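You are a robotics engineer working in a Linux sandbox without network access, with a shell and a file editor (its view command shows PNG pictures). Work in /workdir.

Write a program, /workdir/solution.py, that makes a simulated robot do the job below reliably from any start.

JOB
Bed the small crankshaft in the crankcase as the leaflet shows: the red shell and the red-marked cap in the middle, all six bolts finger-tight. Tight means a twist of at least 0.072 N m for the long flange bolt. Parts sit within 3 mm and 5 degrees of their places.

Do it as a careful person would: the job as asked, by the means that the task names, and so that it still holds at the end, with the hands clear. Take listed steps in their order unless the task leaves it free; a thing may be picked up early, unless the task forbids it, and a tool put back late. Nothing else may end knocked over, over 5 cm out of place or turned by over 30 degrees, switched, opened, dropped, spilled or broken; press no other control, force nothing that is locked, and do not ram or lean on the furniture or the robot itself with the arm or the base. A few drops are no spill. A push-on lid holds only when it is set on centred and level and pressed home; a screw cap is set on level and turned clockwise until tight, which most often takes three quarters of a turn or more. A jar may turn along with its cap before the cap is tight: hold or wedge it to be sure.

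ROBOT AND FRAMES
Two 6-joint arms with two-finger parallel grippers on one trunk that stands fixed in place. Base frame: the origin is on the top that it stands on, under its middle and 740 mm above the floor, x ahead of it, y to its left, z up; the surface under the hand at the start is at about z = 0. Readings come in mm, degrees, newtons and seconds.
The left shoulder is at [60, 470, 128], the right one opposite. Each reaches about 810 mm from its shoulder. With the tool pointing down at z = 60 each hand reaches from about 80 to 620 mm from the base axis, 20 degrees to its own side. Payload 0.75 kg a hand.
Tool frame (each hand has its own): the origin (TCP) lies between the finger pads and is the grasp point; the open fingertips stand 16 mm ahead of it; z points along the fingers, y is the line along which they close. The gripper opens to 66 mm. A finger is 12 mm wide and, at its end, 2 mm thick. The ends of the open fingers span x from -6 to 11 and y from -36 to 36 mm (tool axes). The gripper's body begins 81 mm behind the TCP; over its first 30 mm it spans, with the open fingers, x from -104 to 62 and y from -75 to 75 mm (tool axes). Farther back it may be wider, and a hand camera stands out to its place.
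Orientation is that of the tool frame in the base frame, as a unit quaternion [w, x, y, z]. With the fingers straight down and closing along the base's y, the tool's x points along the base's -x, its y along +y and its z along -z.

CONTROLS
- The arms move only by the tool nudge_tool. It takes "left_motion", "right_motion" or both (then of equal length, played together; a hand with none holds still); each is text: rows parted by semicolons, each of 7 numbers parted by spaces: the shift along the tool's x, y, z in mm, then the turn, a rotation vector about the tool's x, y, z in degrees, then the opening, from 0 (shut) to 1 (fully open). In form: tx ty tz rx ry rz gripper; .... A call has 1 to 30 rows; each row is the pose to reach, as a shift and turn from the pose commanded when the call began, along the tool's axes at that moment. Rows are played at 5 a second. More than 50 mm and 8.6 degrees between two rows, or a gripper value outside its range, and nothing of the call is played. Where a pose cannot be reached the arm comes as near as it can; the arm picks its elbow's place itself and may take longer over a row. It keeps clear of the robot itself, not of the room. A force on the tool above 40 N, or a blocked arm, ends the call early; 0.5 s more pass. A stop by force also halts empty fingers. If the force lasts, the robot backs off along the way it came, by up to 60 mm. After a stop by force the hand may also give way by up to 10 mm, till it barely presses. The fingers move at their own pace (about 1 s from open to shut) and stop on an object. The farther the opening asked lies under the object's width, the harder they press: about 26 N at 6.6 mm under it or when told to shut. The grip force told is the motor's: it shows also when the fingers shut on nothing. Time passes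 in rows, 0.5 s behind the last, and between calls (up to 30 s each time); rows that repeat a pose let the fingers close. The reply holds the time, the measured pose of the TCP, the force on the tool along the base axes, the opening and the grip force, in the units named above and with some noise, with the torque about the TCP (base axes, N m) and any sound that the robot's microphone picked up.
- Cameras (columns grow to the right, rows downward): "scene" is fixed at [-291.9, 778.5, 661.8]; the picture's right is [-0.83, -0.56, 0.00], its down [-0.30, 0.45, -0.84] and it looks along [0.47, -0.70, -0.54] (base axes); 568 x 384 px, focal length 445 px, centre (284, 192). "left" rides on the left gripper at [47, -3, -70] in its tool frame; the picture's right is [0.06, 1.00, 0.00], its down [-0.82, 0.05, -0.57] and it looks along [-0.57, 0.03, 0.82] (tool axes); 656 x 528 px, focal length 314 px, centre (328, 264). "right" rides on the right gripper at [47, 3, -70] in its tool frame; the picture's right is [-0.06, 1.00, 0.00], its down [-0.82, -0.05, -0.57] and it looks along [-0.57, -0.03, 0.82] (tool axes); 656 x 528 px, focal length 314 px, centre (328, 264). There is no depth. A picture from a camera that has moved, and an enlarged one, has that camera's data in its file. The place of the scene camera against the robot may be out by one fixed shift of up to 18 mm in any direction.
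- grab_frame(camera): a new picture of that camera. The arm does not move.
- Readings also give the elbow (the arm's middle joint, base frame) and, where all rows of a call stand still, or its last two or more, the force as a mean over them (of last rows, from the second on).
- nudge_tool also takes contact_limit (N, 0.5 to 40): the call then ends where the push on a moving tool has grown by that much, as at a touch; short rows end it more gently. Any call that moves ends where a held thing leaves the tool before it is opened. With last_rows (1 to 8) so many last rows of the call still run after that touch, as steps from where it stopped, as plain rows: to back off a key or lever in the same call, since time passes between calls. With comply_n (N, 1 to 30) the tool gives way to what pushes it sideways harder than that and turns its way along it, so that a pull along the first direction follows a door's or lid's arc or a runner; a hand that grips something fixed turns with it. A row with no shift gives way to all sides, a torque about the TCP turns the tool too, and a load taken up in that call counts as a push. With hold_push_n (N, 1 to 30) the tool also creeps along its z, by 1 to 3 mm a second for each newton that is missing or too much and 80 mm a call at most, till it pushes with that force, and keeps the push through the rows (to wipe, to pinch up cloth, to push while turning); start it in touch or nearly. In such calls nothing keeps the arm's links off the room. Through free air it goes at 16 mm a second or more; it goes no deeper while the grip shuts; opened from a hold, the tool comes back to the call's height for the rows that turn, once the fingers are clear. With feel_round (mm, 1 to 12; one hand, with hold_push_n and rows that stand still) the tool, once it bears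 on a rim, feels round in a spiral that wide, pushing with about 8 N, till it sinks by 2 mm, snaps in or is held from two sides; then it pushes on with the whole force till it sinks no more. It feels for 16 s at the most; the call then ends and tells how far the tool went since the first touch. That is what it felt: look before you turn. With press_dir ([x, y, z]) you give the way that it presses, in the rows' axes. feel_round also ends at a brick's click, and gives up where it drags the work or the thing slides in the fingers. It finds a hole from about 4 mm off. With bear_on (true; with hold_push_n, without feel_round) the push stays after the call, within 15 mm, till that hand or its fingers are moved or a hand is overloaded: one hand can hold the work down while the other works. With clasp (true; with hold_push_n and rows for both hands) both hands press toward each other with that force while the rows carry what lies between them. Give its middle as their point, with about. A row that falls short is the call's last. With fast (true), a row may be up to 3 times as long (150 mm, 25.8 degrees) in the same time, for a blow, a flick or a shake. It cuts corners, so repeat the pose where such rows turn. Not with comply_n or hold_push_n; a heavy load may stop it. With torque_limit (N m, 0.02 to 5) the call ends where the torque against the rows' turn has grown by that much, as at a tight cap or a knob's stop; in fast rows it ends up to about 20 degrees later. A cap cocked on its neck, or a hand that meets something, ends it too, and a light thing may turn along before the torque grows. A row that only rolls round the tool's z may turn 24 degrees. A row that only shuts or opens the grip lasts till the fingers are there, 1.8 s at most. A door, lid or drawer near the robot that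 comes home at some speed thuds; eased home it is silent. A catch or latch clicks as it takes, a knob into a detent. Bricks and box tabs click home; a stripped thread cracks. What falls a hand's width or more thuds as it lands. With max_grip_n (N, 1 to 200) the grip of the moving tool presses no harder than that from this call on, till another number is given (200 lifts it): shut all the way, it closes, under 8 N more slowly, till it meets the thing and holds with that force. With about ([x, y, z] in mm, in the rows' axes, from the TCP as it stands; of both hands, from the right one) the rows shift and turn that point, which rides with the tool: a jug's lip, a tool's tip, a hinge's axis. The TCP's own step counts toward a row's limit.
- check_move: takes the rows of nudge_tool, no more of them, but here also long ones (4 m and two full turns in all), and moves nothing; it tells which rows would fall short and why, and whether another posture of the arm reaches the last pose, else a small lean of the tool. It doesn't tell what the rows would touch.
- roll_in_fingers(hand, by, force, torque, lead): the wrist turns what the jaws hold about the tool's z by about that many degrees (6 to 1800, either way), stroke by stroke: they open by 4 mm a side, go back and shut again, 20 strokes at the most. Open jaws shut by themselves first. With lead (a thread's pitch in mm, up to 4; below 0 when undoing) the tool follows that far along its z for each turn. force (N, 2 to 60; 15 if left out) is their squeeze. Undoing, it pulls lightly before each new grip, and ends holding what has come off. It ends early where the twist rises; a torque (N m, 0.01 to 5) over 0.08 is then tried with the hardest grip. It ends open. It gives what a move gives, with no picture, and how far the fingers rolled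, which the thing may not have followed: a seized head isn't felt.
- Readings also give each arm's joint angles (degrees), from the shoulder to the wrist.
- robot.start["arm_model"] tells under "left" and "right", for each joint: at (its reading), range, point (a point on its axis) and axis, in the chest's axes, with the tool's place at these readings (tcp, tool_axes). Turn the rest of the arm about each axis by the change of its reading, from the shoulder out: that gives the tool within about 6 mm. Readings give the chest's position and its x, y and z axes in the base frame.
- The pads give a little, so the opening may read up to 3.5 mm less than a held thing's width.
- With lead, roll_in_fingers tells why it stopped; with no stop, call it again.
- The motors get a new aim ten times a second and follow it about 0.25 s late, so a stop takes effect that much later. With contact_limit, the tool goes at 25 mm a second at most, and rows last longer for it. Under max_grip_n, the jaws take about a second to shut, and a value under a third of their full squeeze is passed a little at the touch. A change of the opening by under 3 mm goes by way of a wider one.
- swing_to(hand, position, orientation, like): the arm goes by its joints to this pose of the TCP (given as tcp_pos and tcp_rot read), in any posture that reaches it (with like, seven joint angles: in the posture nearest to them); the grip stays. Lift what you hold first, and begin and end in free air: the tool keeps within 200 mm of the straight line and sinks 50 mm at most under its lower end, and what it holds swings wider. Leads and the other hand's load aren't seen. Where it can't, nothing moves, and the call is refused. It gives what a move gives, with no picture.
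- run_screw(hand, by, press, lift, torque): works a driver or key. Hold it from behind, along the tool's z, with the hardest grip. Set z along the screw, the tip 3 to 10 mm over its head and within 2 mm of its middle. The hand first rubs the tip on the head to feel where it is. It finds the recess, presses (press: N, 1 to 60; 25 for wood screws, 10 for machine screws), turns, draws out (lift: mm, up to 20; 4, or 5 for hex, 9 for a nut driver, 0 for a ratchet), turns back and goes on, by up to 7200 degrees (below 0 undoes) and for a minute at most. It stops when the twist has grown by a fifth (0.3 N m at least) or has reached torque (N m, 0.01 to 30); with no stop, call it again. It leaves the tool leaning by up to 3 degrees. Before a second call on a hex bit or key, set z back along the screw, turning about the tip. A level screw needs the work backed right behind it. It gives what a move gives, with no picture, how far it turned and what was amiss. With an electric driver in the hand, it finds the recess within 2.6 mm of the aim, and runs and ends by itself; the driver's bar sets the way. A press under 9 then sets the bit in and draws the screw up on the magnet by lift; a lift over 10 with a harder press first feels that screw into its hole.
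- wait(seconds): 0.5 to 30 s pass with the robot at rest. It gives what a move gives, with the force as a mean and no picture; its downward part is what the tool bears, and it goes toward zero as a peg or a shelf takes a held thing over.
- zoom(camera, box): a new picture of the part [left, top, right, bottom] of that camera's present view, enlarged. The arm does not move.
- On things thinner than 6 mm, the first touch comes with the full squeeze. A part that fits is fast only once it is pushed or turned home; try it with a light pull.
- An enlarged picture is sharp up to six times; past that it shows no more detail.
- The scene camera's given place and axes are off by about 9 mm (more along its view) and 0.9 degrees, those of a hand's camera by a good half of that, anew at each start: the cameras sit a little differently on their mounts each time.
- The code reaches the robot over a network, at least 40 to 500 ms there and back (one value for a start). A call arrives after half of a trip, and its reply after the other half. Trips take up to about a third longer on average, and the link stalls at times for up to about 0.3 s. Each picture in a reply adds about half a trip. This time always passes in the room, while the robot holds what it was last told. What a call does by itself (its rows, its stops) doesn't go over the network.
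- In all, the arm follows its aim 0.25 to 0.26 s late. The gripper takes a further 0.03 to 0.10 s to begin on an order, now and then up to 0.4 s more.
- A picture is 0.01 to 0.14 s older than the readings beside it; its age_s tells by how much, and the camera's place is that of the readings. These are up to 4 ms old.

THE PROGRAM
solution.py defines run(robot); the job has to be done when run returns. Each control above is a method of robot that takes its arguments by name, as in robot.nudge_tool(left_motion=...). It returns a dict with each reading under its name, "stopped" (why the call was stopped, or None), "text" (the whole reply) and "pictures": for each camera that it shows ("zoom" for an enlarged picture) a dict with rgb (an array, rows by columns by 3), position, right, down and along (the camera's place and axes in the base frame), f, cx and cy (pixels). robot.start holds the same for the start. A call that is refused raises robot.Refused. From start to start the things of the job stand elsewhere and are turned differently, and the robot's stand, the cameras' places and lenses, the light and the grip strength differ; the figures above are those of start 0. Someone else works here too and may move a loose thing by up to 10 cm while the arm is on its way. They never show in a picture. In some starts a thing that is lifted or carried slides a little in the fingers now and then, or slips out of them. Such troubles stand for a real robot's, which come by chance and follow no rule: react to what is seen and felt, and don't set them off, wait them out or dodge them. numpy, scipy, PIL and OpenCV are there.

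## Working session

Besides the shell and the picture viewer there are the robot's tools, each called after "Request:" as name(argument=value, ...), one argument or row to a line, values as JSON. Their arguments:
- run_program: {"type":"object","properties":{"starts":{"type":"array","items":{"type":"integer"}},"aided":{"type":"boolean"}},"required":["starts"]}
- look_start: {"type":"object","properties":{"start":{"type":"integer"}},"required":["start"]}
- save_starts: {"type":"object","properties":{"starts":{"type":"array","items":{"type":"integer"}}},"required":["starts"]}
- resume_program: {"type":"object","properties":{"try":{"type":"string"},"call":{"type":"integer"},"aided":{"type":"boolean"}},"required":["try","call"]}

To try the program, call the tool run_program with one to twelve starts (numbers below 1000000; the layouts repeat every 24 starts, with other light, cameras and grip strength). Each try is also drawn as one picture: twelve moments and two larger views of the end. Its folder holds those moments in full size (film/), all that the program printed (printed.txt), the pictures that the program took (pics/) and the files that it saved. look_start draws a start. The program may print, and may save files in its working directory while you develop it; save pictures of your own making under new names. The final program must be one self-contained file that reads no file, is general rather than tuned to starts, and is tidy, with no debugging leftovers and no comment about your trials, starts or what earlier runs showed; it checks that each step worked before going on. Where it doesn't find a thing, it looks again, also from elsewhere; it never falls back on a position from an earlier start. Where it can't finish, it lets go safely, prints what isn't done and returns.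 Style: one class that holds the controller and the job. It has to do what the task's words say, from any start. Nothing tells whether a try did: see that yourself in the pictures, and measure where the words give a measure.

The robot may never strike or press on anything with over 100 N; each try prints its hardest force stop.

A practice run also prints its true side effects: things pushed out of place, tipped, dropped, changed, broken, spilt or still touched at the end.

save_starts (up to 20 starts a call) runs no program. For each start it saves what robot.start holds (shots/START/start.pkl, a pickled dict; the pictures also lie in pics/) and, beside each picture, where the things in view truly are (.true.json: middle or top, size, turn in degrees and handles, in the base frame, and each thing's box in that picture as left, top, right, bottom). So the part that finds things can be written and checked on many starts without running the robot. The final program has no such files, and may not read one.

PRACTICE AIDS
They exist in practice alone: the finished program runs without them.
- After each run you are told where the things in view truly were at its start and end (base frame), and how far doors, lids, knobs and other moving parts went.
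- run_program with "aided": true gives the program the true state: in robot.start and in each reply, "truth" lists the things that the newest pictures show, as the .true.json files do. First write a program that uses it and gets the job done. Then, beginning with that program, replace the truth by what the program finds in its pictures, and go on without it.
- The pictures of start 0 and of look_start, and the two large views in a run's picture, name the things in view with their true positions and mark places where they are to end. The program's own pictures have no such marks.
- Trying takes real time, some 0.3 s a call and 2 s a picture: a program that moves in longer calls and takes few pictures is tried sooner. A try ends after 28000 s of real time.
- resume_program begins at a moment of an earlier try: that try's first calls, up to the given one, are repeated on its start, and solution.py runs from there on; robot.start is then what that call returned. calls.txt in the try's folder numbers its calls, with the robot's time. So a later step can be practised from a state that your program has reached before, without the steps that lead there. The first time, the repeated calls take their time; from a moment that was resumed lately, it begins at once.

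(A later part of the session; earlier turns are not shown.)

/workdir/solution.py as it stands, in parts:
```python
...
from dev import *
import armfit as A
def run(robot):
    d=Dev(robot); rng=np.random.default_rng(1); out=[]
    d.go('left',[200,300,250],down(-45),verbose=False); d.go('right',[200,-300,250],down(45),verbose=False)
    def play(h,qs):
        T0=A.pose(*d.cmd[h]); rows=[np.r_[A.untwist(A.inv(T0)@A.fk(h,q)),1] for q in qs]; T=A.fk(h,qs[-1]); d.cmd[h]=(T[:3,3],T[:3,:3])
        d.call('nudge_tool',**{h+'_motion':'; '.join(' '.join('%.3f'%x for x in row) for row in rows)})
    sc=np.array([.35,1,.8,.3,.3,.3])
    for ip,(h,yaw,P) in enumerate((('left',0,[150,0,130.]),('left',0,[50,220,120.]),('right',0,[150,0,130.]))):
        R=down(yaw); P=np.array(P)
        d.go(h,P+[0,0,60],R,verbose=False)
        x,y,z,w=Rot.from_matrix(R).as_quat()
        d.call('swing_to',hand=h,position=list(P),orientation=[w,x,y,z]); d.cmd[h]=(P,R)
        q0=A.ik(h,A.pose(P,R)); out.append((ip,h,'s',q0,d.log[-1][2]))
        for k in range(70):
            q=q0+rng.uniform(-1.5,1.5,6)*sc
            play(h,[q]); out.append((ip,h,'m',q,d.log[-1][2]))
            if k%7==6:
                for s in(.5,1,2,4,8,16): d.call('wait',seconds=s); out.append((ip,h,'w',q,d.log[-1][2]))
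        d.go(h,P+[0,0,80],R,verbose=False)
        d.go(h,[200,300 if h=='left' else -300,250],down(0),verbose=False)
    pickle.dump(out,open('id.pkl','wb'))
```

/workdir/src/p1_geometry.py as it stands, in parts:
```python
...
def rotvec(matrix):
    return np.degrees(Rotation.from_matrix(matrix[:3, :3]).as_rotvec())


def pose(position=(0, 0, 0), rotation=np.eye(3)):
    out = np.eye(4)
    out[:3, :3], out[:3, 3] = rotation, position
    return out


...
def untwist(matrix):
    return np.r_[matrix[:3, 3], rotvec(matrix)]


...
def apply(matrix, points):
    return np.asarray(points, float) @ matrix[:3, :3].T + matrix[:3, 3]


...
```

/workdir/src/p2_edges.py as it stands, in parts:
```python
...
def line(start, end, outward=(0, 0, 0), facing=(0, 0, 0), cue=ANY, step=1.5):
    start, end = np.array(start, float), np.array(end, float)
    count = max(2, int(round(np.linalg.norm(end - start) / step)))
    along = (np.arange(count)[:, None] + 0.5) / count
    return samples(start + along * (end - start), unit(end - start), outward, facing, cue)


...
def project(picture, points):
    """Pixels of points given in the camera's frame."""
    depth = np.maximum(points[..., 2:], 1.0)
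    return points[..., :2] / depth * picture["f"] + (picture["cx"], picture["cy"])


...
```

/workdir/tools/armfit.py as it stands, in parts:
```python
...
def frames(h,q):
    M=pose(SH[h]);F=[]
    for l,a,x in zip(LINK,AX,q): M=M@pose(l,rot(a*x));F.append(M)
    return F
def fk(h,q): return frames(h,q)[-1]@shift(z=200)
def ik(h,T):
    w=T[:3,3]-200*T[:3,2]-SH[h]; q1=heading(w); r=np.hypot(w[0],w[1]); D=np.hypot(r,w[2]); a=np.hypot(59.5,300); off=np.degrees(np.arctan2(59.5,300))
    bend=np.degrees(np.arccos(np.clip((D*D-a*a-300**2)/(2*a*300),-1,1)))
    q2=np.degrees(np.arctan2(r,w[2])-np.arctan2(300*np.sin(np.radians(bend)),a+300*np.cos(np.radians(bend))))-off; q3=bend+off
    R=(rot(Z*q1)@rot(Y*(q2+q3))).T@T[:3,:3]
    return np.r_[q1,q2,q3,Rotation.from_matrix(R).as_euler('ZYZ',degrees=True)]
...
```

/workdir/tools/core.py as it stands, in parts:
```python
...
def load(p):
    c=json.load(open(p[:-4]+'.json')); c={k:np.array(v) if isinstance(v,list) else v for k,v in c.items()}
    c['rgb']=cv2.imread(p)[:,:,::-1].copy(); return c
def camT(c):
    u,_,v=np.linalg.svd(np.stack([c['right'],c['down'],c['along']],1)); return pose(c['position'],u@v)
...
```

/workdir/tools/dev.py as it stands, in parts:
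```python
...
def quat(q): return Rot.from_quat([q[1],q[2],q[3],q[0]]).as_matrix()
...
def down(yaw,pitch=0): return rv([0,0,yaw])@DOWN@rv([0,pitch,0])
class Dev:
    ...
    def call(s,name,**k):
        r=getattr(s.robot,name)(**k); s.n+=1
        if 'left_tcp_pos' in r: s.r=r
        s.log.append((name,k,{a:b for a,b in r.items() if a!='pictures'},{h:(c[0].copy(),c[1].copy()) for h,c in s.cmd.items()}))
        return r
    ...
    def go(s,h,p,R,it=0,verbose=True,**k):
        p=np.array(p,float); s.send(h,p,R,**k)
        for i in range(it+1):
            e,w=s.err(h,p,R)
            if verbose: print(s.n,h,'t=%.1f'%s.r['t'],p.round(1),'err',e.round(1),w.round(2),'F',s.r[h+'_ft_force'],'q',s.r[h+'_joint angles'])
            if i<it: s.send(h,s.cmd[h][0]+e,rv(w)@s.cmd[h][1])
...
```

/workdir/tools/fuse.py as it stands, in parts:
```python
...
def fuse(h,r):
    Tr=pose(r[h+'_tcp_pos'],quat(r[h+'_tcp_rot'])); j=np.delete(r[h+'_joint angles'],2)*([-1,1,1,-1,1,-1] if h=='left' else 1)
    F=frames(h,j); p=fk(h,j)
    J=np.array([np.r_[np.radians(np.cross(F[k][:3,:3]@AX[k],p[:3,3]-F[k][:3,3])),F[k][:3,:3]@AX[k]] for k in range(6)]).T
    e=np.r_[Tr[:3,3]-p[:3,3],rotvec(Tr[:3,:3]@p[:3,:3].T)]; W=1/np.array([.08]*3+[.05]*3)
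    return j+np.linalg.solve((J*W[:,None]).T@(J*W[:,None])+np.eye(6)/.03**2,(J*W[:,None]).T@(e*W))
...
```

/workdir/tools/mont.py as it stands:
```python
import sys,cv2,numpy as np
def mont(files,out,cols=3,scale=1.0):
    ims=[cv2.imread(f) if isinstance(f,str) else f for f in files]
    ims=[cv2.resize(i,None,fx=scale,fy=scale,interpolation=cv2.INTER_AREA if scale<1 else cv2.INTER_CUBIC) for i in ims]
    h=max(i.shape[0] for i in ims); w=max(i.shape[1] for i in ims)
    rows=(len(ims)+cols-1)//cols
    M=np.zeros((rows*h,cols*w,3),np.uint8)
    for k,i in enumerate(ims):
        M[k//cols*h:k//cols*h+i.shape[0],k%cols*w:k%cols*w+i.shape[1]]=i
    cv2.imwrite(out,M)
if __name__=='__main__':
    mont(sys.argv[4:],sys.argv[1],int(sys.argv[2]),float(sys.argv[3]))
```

```bash
cd /workdir && python3 - <<'EOF'
s=open('solution.py').read()
a=s.index("    for ip,(h,yaw,P)"); 
s=s[:a]+'''    h='left';R=down(0); P=np.array([150,0,130.])
    d.go(h,P+[0,0,60],R,verbose=False)
    x,y,z,w=Rot.from_matrix(R).as_quat()
    d.call('swing_to',hand=h,position=list(P),orientation=[w,x,y,z]); d.cmd[h]=(P,R)
    q0=A.ik(h,A.pose(P,R))
    tri=np.r_[np.linspace(0,1,16),np.linspace(1,-1,31),np.linspace(-1,0,16)]
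    for ip,v in enumerate((sc*[1,1,-1,1,1,1]*2,np.array([.8,0,0,0,0,0]),np.array([0,0,0,0,.8,0]),np.array([0,0,1.5,0,0,0]))):
        for a in tri:
            q=q0+a*v; play(h,[q]); out.append((ip,h,'m',q,d.log[-1][2]))
    for k in range(30):
        play(h,[q0]); out.append((4,h,'m',q0,d.log[-1][2]))
    for k in range(30):
        play(h,[q0+2*sc,q0+2*sc,q0+sc,q0+.5*sc,q0]); out.append((5,h,'m',q0,d.log[-1][2]))
    pickle.dump(out,open('id.pkl','wb'))
'''
open('solution.py','w').write(s)
EOF
cat > /tmp/d.py <<'EOF'
import sys; sys.path.insert(0,'/workdir/tools')
from fuse import *
L=pickle.load(open(f'runs/{sys.argv[1]}/id.pkl','rb')); ims=[]; q0=L[0][3]
for ip in sorted({x[0] for x in L}):
    R=[x for x in L if x[0]==ip]; Q=np.array([fuse(x[1],x[4]) for x in R])-q0; C=np.array([x[3] for x in R])-q0
    for j in range(6):
        im=np.full((200,260,3),255,np.uint8); s=[100,30,45,100,100,100][j]
        for g in(-1,-.5,0,.5,1): cv2.line(im,(0,int(100-g*s)),(260,int(100-g*s)),(220,220,220))
        for i in range(len(R)):
            cv2.circle(im,(5+i*250//len(R),int(100-Q[i,j]*s)),2,(200,0,0),-1);cv2.circle(im,(5+i*250//len(R),int(100-C[i,j]*s)),1,(0,0,200),-1)
        ims.append(im)
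mont(ims,'view/a.png',6)
EOF
```

```text
(no output)
```

Request:
run_program(
  starts=[7],
)

```text
start 7: the program ran to its end; ended at 266 s after 316 calls; force stops 0; side effects: none; picture: runs/011_start7/film.png
truly, at the start (base frame, mm): small crankshaft middle [226.0, 350.0, 42.0], turned -65.0 degrees; copper bearing shell middle [20.0, 312.0, 21.0], turned -83.0 degrees; narrow main cap middle [155.0, -191.0, 14.0], turned -63.0 degrees; red bearing shell middle [33.0, 209.0, 21.0], turned -83.0 degrees; wide main cap middle [242.0, -173.0, 14.0], turned -128.0 degrees; copper bearing shell middle [27.0, 260.0, 21.0], turned -83.0 degrees; narrow main cap middle [332.0, -232.0, 14.0], turned -66.0 degrees; long flange bolt middle [10.0, -195.0, 29.0], turned -105.0 degrees; long flange bolt middle [55.0, -206.0, 29.0], turned -105.0 degrees; long flange bolt middle [-1.0, -239.0, 29.0], turned -105.0 degrees; long flange bolt middle [43.0, -251.0, 29.0], turned -105.0 degrees; long flange bolt middle [-13.0, -284.0, 29.0], turned -105.0 degrees; long flange bolt middle [31.0, -295.0, 29.0], turned -105.0 degrees; leaflet middle [446.0, 65.0, 133.0], turned -94.0 degrees; crankshaft holder middle [230.0, 341.0, 19.0], turned -65.0 degrees; long bolt holder middle [21.0, -245.0, 15.0], turned -105.0 degrees
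truly, at the end (base frame, mm): small crankshaft middle [226.0, 350.0, 42.0], turned -65.0 degrees; copper bearing shell middle [20.0, 312.0, 21.0], turned -83.0 degrees; narrow main cap middle [155.0, -191.0, 14.0], turned -63.0 degrees; red bearing shell middle [33.0, 209.0, 21.0], turned -83.0 degrees; wide main cap middle [242.0, -173.0, 14.0], turned -128.0 degrees; copper bearing shell middle [27.0, 260.0, 21.0], turned -83.0 degrees; narrow main cap middle [332.0, -232.0, 14.0], turned -66.0 degrees; long flange bolt middle [10.0, -195.0, 29.0], turned -105.0 degrees; long flange bolt middle [55.0, -206.0, 29.0], turned -105.0 degrees; long flange bolt middle [-1.0, -239.0, 29.0], turned -105.0 degrees; long flange bolt middle [43.0, -251.0, 29.0], turned -105.0 degrees; long flange bolt middle [-13.0, -284.0, 29.0], turned -105.0 degrees; long flange bolt middle [31.0, -295.0, 29.0], turned -105.0 degrees; leaflet middle [446.0, 65.0, 133.0], turned -94.0 degrees; long bolt holder middle [21.0, -245.0, 15.0], turned -105.0 degrees; shell holder middle [27.0, 260.0, 12.0], turned -83.0 degrees
```

```bash
cd /workdir && python3 /tmp/d.py 011_start7
```

```text
(no output)
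```

View /workdir/view/a.png

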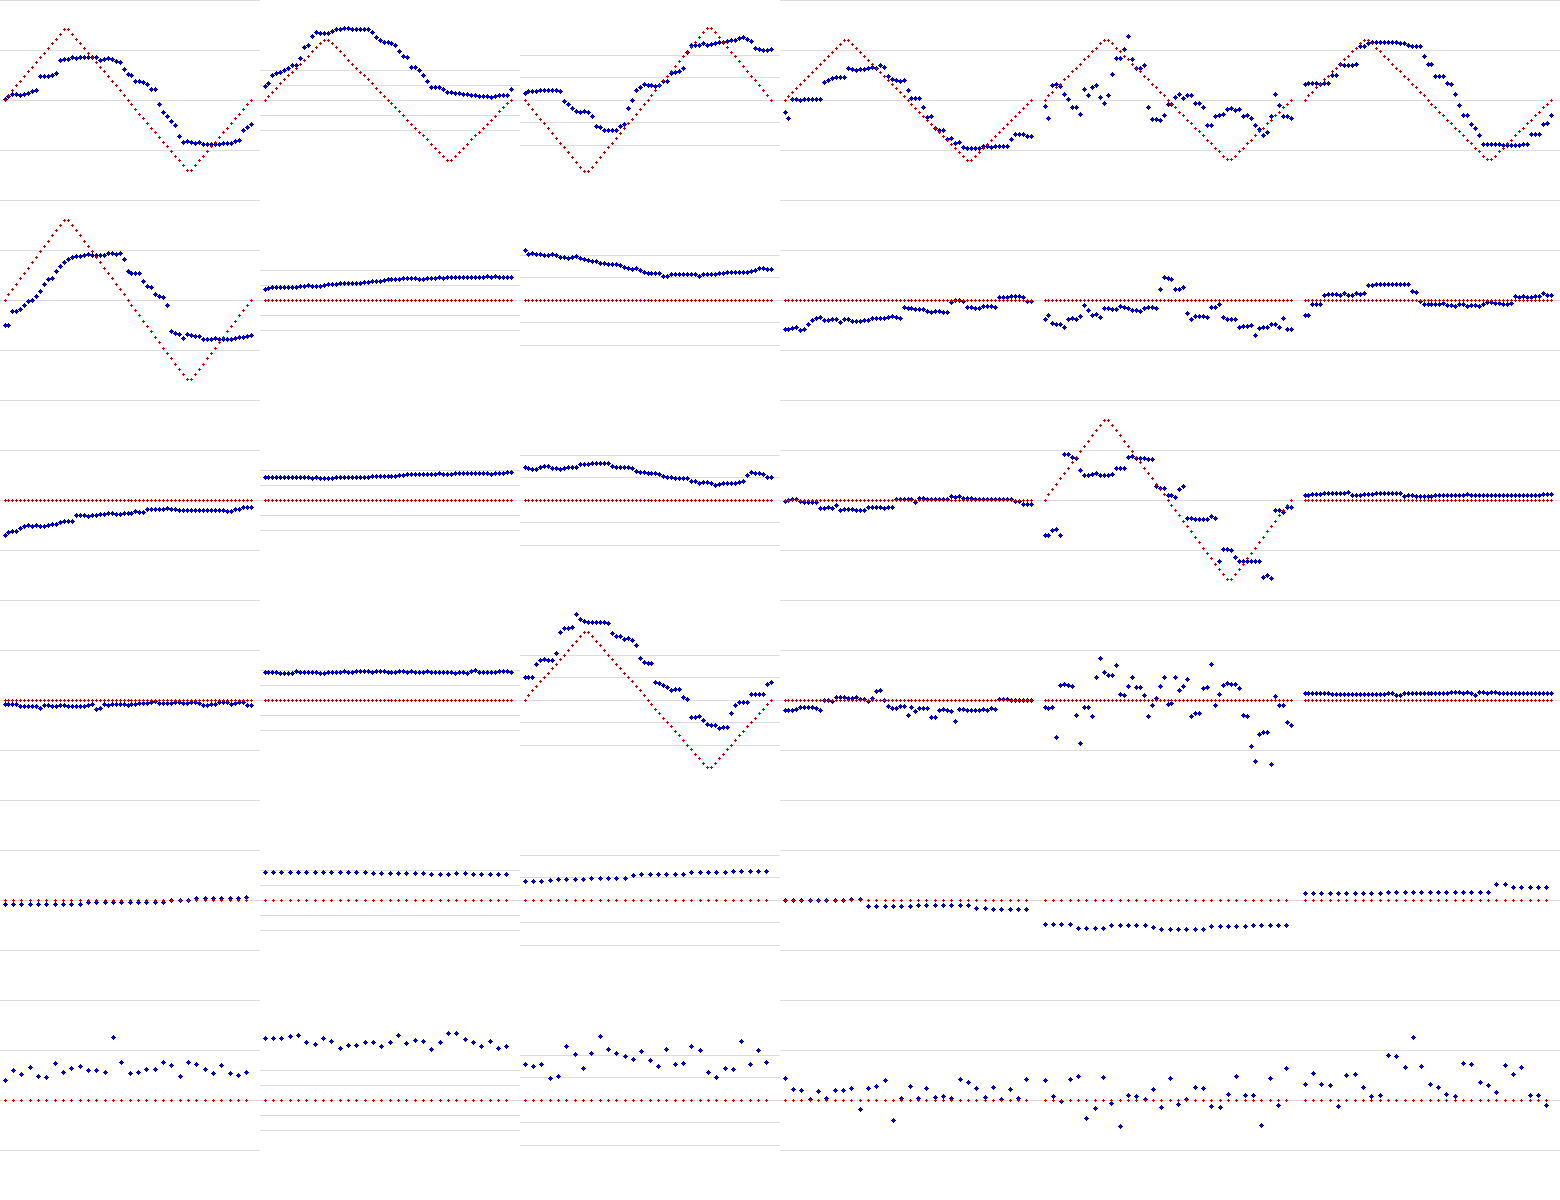

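```bash
cd /workdir
cat > /tmp/e2.py <<'EOF'
import sys; sys.path.insert(0,'/workdir/tools')
from fuse import *
L=pickle.load(open(f'runs/011_start7/id.pkl','rb'))
R=[x for x in L if x[0]==5]; Q=np.array([fuse(x[1],x[4]) for x in R]); P=np.array([untwist(inv(fk('left',Q.mean(0)))@fk('left',q)) for q in Q]); print(Q.std(0),P.std(0)); print(np.corrcoef(Q.T))
R=[x for x in L if x[0]==3]; Q=np.array([fuse(x[1],x[4]) for x in R]);C=np.array([x[3] for x in R]); print(np.c_[C[:,2]-C[0,2],(Q-C)[:,[2,4]],np.diff(Q,axis=0,prepend=Q[:1])[:,[2,4]]][:40])
EOF
python3 /tmp/e2.py
python3 - <<'EOF'
s=open('/workdir/solution.py').read()
a=s.index("    h='left';R=down(0)"); 
s=s[:a].replace("import armfit as A","import armfit as A\nfrom fuse import fuse")+'''    band=np.array([.33,.6,.45,.17,.12,.25])
    def J(h,q):
        F=A.frames(h,q); p=A.fk(h,q)
        return np.array([np.r_[np.radians(np.cross(F[k][:3,:3]@A.AX[k],p[:3,3]-F[k][:3,3])),F[k][:3,:3]@A.AX[k]] for k in range(6)]).T
    tol=np.array([.35,.35,.8,.5,.5,.5])
    for h,yaw,P in(('left',0,[150,0,130.]),('right',0,[150,0,130.])):
      R=down(yaw); P=np.array(P)
      d.go(h,P+[0,0,60],R,verbose=False)
      x,y,z,w=Rot.from_matrix(R).as_quat()
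      d.call('swing_to',hand=h,position=list(P),orientation=[w,x,y,z]); d.cmd[h]=(P,R)
      q0=A.ik(h,A.pose(P,R)); bias=np.array([0,1.,.5,0,0,0]); Jm=J(h,q0)
      for mode in 'ABCDE':
        N=[];drift=[]
        for trial in range(6):
            qt=q0+rng.uniform(-1,1,6); T=A.fk(h,qt); s0=rng.choice([-1,1],6)
            play(h,[qt-bias+s0*2,qt-bias+s0*2,qt-bias-s0*band*.8,qt-bias]); cmd=qt-bias; boost=np.zeros(6); last=np.zeros(6)
            for k in range(25):
                q=fuse(h,d.r); M=A.fk(h,q); e=np.r_[T[:3,3]-M[:3,3],A.rotvec(T[:3,:3]@M[:3,:3].T)]
                if (abs(e)<tol).all(): break
                if mode=='A': cmd=cmd+.7*(qt-q); play(h,[cmd]); continue
                if mode in 'BD':
                    dq=qt-q; dq=np.where(abs(dq)*np.abs(Jm/tol[:,None]).max(0)>.45,dq,0)
                else:
                    W=Jm/tol[:,None]; best=None
                    for m in A.itertools.product((0,1),repeat=6):
                        m=np.array(m,bool); x=np.zeros(6)
                        if m.any(): x[m]=np.linalg.lstsq(W[:,m],e/tol,rcond=None)[0]
                        cost=((e/tol-W@x)**2).sum()+(m*(np.linalg.norm(W,axis=0)*[.06,.12,.12,.07,.08,.1])**2).sum()*.6
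                        if best is None or cost<best[0]: best=(cost,x)
                    dq=best[1]
                sg=np.sign(dq)
                if k: boost=np.where(last!=0,np.clip(boost+np.clip(.7*(last-(q-qprev))*np.sign(last),-.1,.1),-band*.7,band),boost)
                push=q+dq-bias+sg*(band*.8+boost)
                if mode in 'BC': play(h,[push,push,q+dq-bias])
                else: play(h,[(push+q-bias)/2,push])
                last=dq; qprev=q
            N.append(k); d.call('wait',seconds=1.5); M2=A.fk(h,fuse(h,d.r)); drift.append(np.linalg.norm((M2-M)[:2,3]))
        print(h,mode,N,np.round(drift,2))
      d.go(h,P+[0,0,80],R,verbose=False)
      d.go(h,[200,300 if h=='left' else -300,250],down(0),verbose=False)
'''
open('/workdir/solution.py','w').write(s)
EOF
```

```text
[0.08 0.14 0.23 0.09 0.14 0.16] [0.51 0.69 0.66 0.09 0.09 0.13]
[[ 1.   -0.07  0.04 -0.63 -0.06  0.54]
 [-0.07  1.   -0.85  0.21  0.49 -0.25]
 [ 0.04 -0.85  1.   -0.23 -0.77  0.24]
 [-0.63  0.21 -0.23  1.    0.35 -0.33]
 [-0.06  0.49 -0.77  0.35  1.   -0.27]
 [ 0.54 -0.25  0.24 -0.33 -0.27  1.  ]]
[[ 0.    0.5  -0.07  0.    0.  ]
 [ 0.1   0.39 -0.08 -0.01 -0.01]
 [ 0.2   0.3  -0.08  0.01  0.  ]
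 [ 0.3   0.49 -0.38  0.29 -0.3 ]
 [ 0.4   0.49  0.15  0.1   0.53]
 [ 0.5   0.4   0.16  0.01  0.01]
 [ 0.6   0.29  0.15 -0.01 -0.01]
 [ 0.7   0.18  0.14 -0.01 -0.01]
 [ 0.8   0.23 -0.15  0.15 -0.29]
 [ 0.9   0.6  -0.44  0.47 -0.29]
 [ 1.    0.6  -0.07  0.1   0.36]
 [ 1.1   0.5  -0.07  0.    0.  ]
 [ 1.2   0.41 -0.16  0.02 -0.09]
 [ 1.3   0.61  0.22  0.29  0.38]
 [ 1.4   0.38  0.41 -0.13  0.19]
 [ 1.5   0.25  0.27 -0.03 -0.14]
 [ 1.5   0.23  0.24 -0.02 -0.03]
 [ 1.4   0.33  0.24  0.    0.  ]
 [ 1.3   0.42  0.34 -0.01  0.1 ]
 [ 1.2   0.52  0.06 -0.   -0.28]
 [ 1.1   0.61  0.05 -0.01 -0.01]
 [ 1.    0.71  0.14 -0.    0.09]
 [ 0.9   0.58  0.23 -0.23  0.09]
 [ 0.8   0.62  0.13 -0.06 -0.1 ]
 [ 0.7   0.72  0.13 -0.   -0.  ]
 [ 0.6   0.74  0.04 -0.08 -0.09]
 [ 0.5   0.86 -0.17  0.03 -0.21]
 [ 0.4   0.93 -0.05 -0.03  0.11]
 [ 0.3   0.91  0.01 -0.12  0.07]
 [ 0.2   0.73  0.13 -0.28  0.12]
 [ 0.1   0.73  0.23 -0.1   0.1 ]
 [ 0.    0.82 -0.05 -0.01 -0.28]
 [-0.1   0.92 -0.04  0.    0.01]
 [-0.2   0.59  0.22 -0.43  0.26]
 [-0.3   0.67  0.1  -0.02 -0.13]
 [-0.4   0.73  0.13 -0.05  0.04]
 [-0.5   0.78  0.2  -0.04  0.07]
 [-0.6   0.81 -0.17 -0.07 -0.37]
 [-0.7   0.94 -0.14  0.03  0.03]
 [-0.8   1.04 -0.14 -0.01  0.  ]]
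```

Request:
run_program(
  starts=[7],
)

```text
start 7: the program crashed; ended at 667 s after 632 calls; force stops 0; side effects: none; picture: runs/012_start7/film.png
truly, at the start (base frame, mm): small crankshaft middle [226.0, 350.0, 42.0], turned -65.0 degrees; copper bearing shell middle [20.0, 312.0, 21.0], turned -83.0 degrees; narrow main cap middle [155.0, -191.0, 14.0], turned -63.0 degrees; red bearing shell middle [33.0, 209.0, 21.0], turned -83.0 degrees; wide main cap middle [242.0, -173.0, 14.0], turned -128.0 degrees; copper bearing shell middle [27.0, 260.0, 21.0], turned -83.0 degrees; narrow main cap middle [332.0, -232.0, 14.0], turned -66.0 degrees; long flange bolt middle [10.0, -195.0, 29.0], turned -105.0 degrees; long flange bolt middle [55.0, -206.0, 29.0], turned -105.0 degrees; long flange bolt middle [-1.0, -239.0, 29.0], turned -105.0 degrees; long flange bolt middle [43.0, -251.0, 29.0], turned -105.0 degrees; long flange bolt middle [-13.0, -284.0, 29.0], turned -105.0 degrees; long flange bolt middle [31.0, -295.0, 29.0], turned -105.0 degrees; leaflet middle [446.0, 65.0, 133.0], turned -94.0 degrees; crankshaft holder middle [230.0, 341.0, 19.0], turned -65.0 degrees; long bolt holder middle [21.0, -245.0, 15.0], turned -105.0 degrees
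truly, at the end (base frame, mm): small crankshaft middle [226.0, 350.0, 42.0], turned -65.0 degrees; copper bearing shell middle [20.0, 312.0, 21.0], turned -83.0 degrees; narrow main cap middle [155.0, -191.0, 14.0], turned -63.0 degrees; red bearing shell middle [33.0, 209.0, 21.0], turned -83.0 degrees; wide main cap middle [242.0, -173.0, 14.0], turned -128.0 degrees; copper bearing shell middle [27.0, 260.0, 21.0], turned -83.0 degrees; narrow main cap middle [332.0, -232.0, 14.0], turned -66.0 degrees; long flange bolt middle [10.0, -195.0, 29.0], turned -105.0 degrees; long flange bolt middle [55.0, -206.0, 29.0], turned -105.0 degrees; long flange bolt middle [-1.0, -239.0, 29.0], turned -105.0 degrees; long flange bolt middle [43.0, -251.0, 29.0], turned -105.0 degrees; long flange bolt middle [-13.0, -284.0, 29.0], turned -105.0 degrees; long flange bolt middle [31.0, -295.0, 29.0], turned -105.0 degrees; crankshaft holder middle [230.0, 341.0, 19.0], turned -65.0 degrees; long bolt holder middle [21.0, -245.0, 15.0], turned -105.0 degrees; leaflet middle [446.0, 65.0, 133.0], turned -94.0 degrees
left A [24, 24, 24, 13, 24, 9] [2.73 1.41 0.97 0.04 0.15 0.18]
left B [3, 3, 5, 17, 3, 4] [0.09 0.19 0.08 0.   0.08 0.09]
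left C [22, 5, 9, 3, 7, 24] [0.13 0.1  0.02 0.35 0.05 0.38]
left D [18, 24, 24, 15, 12, 3] [0.2  0.47 1.43 0.22 0.28 0.34]
left E [5, 10, 10, 5, 20, 13] [0.12 0.   0.12 0.07 0.3  0.27]
right A [2, 24, 24, 24, 5, 6] [0.24 0.2  1.77 0.21 0.35 0.1 ]
right B [7, 7, 12, 5, 14, 2] [0.15 0.12 0.12 0.15 0.15 0.08]
Traceback (most recent call last):
  File "solution.py", line 27, in run
    play(h,[qt-bias+s0*2,qt-bias+s0*2,qt-bias-s0*band*.8,qt-bias]); cmd=qt-bias; boost=np.zeros(6); last=np.zeros(6)
    ~~~~^^^^^^^^^^^^^^^^^^^^^^^^^^^^^^^^^^^^^^^^^^^^^^^^^^^^^^^^^^
  File "solution.py", line 10, in play
    d.call('nudge_tool',**{h+'_motion':'; '.join(' '.join('%.3f'%x for x in row) for row in rows)})
    ~~~~~~^^^^^^^^^^^^^^^^^^^^^^^^^^^^^^^^^^^^^^^^^^^^^^^^^^^^^^^^^^^^^^^^^^^^^^^^^^^^^^^^^^^^^^^^^
  File "/workdir/tools/dev.py", line 14, in call
    r=getattr(s.robot,name)(**k); s.n+=1
Refused: row 3 steps farther than a row can; nothing moved
```

```bash
cd /workdir
cat > tools/truth.py <<'EOF'
import json,glob,numpy as np
def things(s):
    out={}
    for f in glob.glob(f'/workdir/shots/{s%24}/pics/*.true.json'):
        d=json.load(open(f))
        for t in (d if isinstance(d,list) else d.get('things',[])):
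            out[(t['name'],tuple(np.round(t.get('middle',t.get('top')))))]=t
    return list(out.values())
EOF
head -c 900 $(ls shots/0/pics/*scene.true.json); echo; python3 - <<'EOF'
import sys; sys.path.insert(0,'/workdir/tools')
from truth import *
import cv2
from mont import mont
ims=[]
for s in range(24):
    im=np.full((300,260,3),255,np.uint8)
    P=lambda p:(int(130-p[1]*.22),int(170-p[0]*.25))
    for t in things(s):
        m=np.array(t['middle'][:2]); sz=t['size']; a=np.radians([v for k,v in t.items() if 'turn' in k][0]); u=np.array([np.cos(a),np.sin(a)]); v=np.array([-u[1],u[0]])
        c=(0,0,255) if 'leaf' in t['name'] else (0,0,0)
        cv2.polylines(im,[np.array([P(m+i*u*sz[0]/2+j*v*sz[1]/2) for i,j in((1,1),(1,-1),(-1,-1),(-1,1))])],True,c)
        if 'leaf' in t['name']: print(s,t['middle'],sz,round(np.degrees(a)),end=' | ')
    cv2.circle(im,P((0,0)),11,(200,0,0));cv2.circle(im,P((60,470)),15,(200,0,0));cv2.circle(im,P((60,-470)),15,(200,0,0));cv2.drawMarker(im,P((150,0)),(0,150,0));cv2.putText(im,str(s),(5,20),0,.6,(0,0,0))
    ims.append(im)
mont(ims,'/workdir/view/a.png',6)
EOF
```

```text
{"time_s": 0.0, "things": [{"name": "small crankshaft", "centre": [281.0, 310.0, 42.0], "size": [189.0, 62.0, 53.0], "yaw": -94.0, "tilt": 0, "foot_top_z": [16.0, 68.0], "box": [154, 239, 233, 292]}, {"name": "copper bearing shell", "centre": [51.0, 317.0, 21.0], "size": [18.0, 34.0, 17.0], "yaw": -54.0, "tilt": 0, "foot_top_z": [13.0, 30.0], "box": [270, 315, 289, 329]}, {"name": "narrow main cap", "centre": [226.0, -263.0, 14.0], "size": [17.0, 72.0, 28.0], "yaw": -58.0, "tilt": 0, "foot_top_z": [0.0, 29.0], "box": [335, 170, 360, 182]}, {"name": "red bearing shell", "centre": [112.0, 232.0, 21.0], "size": [22.0, 34.0, 17.0], "yaw": -54.0, "tilt": 0, "foot_top_z":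 [13.0, 30.0], "box": [272, 277, 288, 290]}, {"name": "wide main cap", "centre": [248.0, -192.0, 14.0], "size": [21.0, 72.0, 28.0], "yaw": -120.0, "tilt": 0, "foot_top_z": [0.0, 29.0], "box": [319, 173, 338, 193]}, {"name": "cAttributeError: 'NoneType' object has no attribute 'rint'

The above exception was the direct cause of the following exception:

Traceback (most recent call last):
  File "<stdin>", line 9, in <module>
  File "/workdir/tools/truth.py", line 7, in things
    out[(t['name'],tuple(np.round(t.get('middle',t.get('top')))))]=t
                         ~~~~~~~~^^^^^^^^^^^^^^^^^^^^^^^^^^^^^^
TypeError: loop of ufunc does not support argument 0 of type NoneType which has no callable rint method
```

View /workdir/view/a.png

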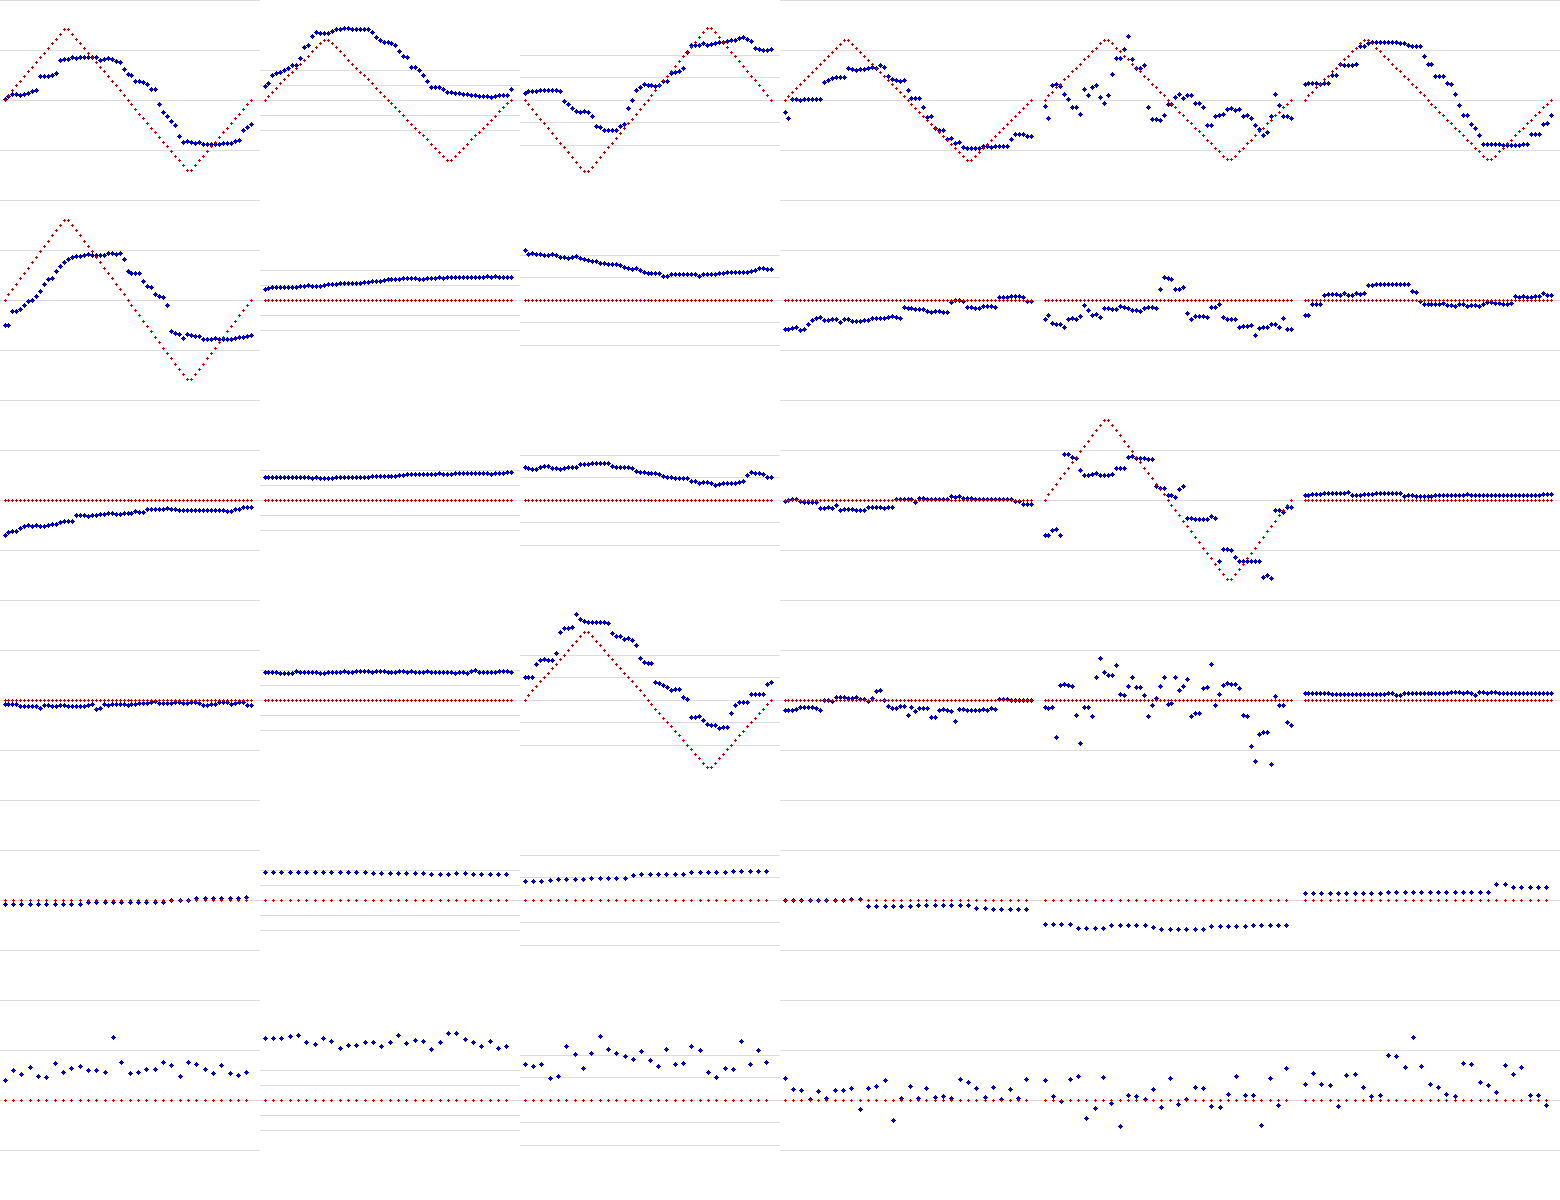

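```bash
cd /workdir && cat > tools/truth.py <<'EOF'
import json,glob,numpy as np
def things(s):
    out={}
    for f in glob.glob(f'/workdir/shots/{s%24}/pics/*.true.json'):
        for t in json.load(open(f))['things']: out[(t['name'],tuple(t['centre']))]=t
    return list(out.values())
EOF
python3 - <<'EOF'
import sys; sys.path.insert(0,'/workdir/tools')
from truth import *
import cv2
from mont import mont
ims=[]
for s in range(24):
    im=np.full((230,260,3),255,np.uint8)
    P=lambda p:(int(130-p[1]*.24),int(160-p[0]*.24))
    for t in things(s):
        m=np.array(t['centre'][:2]); sz=t['size']; a=np.radians(t['yaw']); u=np.array([np.cos(a),np.sin(a)]); v=np.array([-u[1],u[0]])
        c=(0,0,255) if 'leaf' in t['name'] else (0,0,0)
        cv2.polylines(im,[np.array([P(m+i*u*sz[0]/2+j*v*sz[1]/2) for i,j in((1,1),(1,-1),(-1,-1),(-1,1))])],True,c)
        if 'leaf' in t['name'] and s<2: print(s,t)
    cv2.circle(im,P((0,0)),11,(200,0,0));cv2.circle(im,P((60,470)),15,(200,0,0));cv2.circle(im,P((60,-470)),15,(200,0,0));cv2.drawMarker(im,P((150,0)),(0,150,0));cv2.putText(im,str(s),(5,20),0,.6,(0,0,0))
    ims.append(im)
mont(ims,'/workdir/view/a.png',6)
EOF
```

```text
0 {'name': 'leaflet', 'centre': [430.0, -146.0, 133.0], 'size': [420.0, 193.0, 265.0], 'yaw': -98.0, 'tilt': 0, 'foot_top_z': [0.0, 265.0]}
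1 {'name': 'leaflet', 'centre': [469.0, -54.0, 133.0], 'size': [420.0, 193.0, 265.0], 'yaw': -91.0, 'tilt': 0, 'foot_top_z': [0.0, 265.0], 'box': [0, 164, 105, 271]}
```

View /workdir/view/a.png

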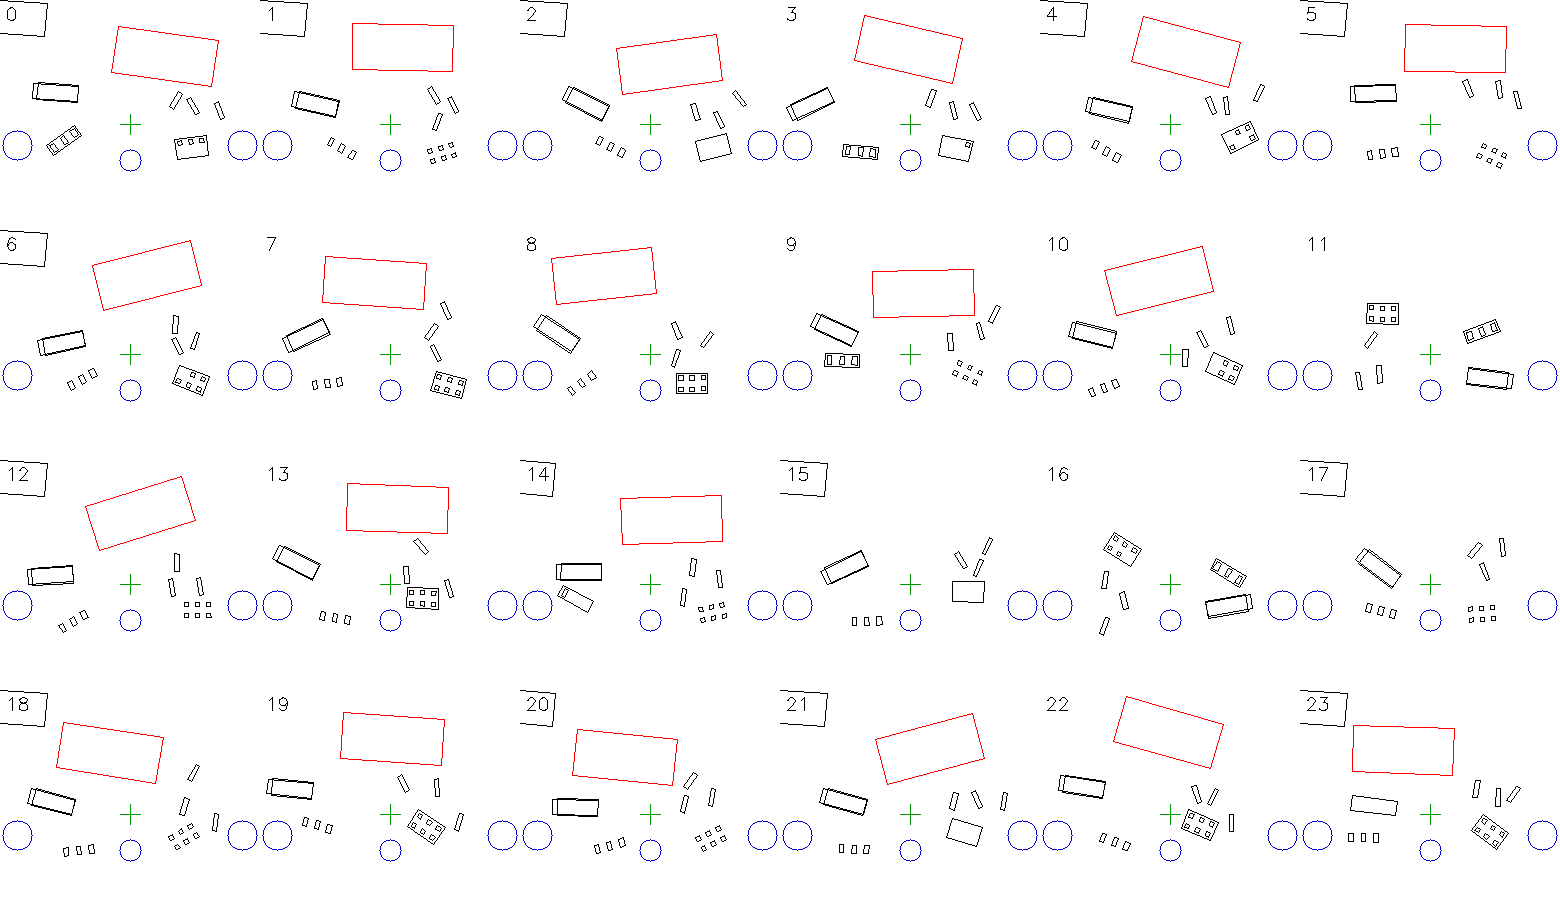

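```bash
cd /workdir && python3 - <<'EOF'
import sys,pickle; sys.path.insert(0,'/workdir/tools')
from core import *
from dev import quat
from truth import things
ims=[]
for s in (10,13,22,20,0,11):
    d=pickle.load(open(f'shots/{s}/start.pkl','rb')); c=d['pictures']['scene']
    im=cv2.resize(c['rgb'][:,:,::-1],None,fx=1.3,fy=1.3,interpolation=cv2.INTER_CUBIC)
    P=lambda p:tuple((project(c,apply(inv(camT(c)),p))*1.3).astype(int))
    cv2.drawMarker(im,P([150,0,72]),(0,255,0))
    for h in('left','right'):
        T=pose(d[h+'_tcp_pos'],quat(d[h+'_tcp_rot']))
        cv2.polylines(im,[np.array([P(apply(T,p)) for p in((-104,-75,-96),(-104,75,-96),(62,75,-96),(62,-75,-96))])],True,(0,255,255))
    ims.append(im)
mont(ims,'view/a.png',2)
for s in range(24):
    T=things(s); L=[t for t in T if t['name']=='leaflet']
    if not L: continue
    L=L[0]; a=np.radians(L['yaw']); u=np.array([np.cos(a),np.sin(a)]); v=np.array([-u[1],u[0]])
    print(s,[(t['name'][:6],int(-(np.array(t['centre'][:2])-L['centre'][:2])@v-96),int(abs((np.array(t['centre'][:2])-L['centre'][:2])@u)-210)) for t in T if ('cap' in t['name'] or 'small' in t['name']) and -(np.array(t['centre'][:2])-L['centre'][:2])@v-96<90],end=' ')
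EOF
```

```text
0 [('narrow', 89, -65), ('wide m', 77, -139)] 1 [] 2 [('small ', 14, 158), ('narrow', 86, 58)] 3 [('wide m', 80, -71)] 4 [('narrow', 76, 13), ('narrow', -8, 129)] 5 [('narrow', 69, -25), ('wide m', 68, -154)] 6 [] 7 [('narrow', -2, 94)] 8 [] 9 [('small ', 48, 164), ('narrow', 65, 22), ('narrow', -2, 83)] 10 [('small ', 54, 115)] 12 [('small ', 41, 225)] 13 [('narrow', 59, -105)] 14 [] 18 [('narrow', -68, 149), ('wide m', 76, 134)] 19 [('wide m', 86, -151)] 20 [('narrow', 70, 57), ('wide m', -29, 73), ('narrow', 31, 168)] 21 [('small ', 23, 194)] 22 [] 23 [('narrow', 87, 191), ('wide m', 55, 100), ('narrow', 72, 255)] 
```

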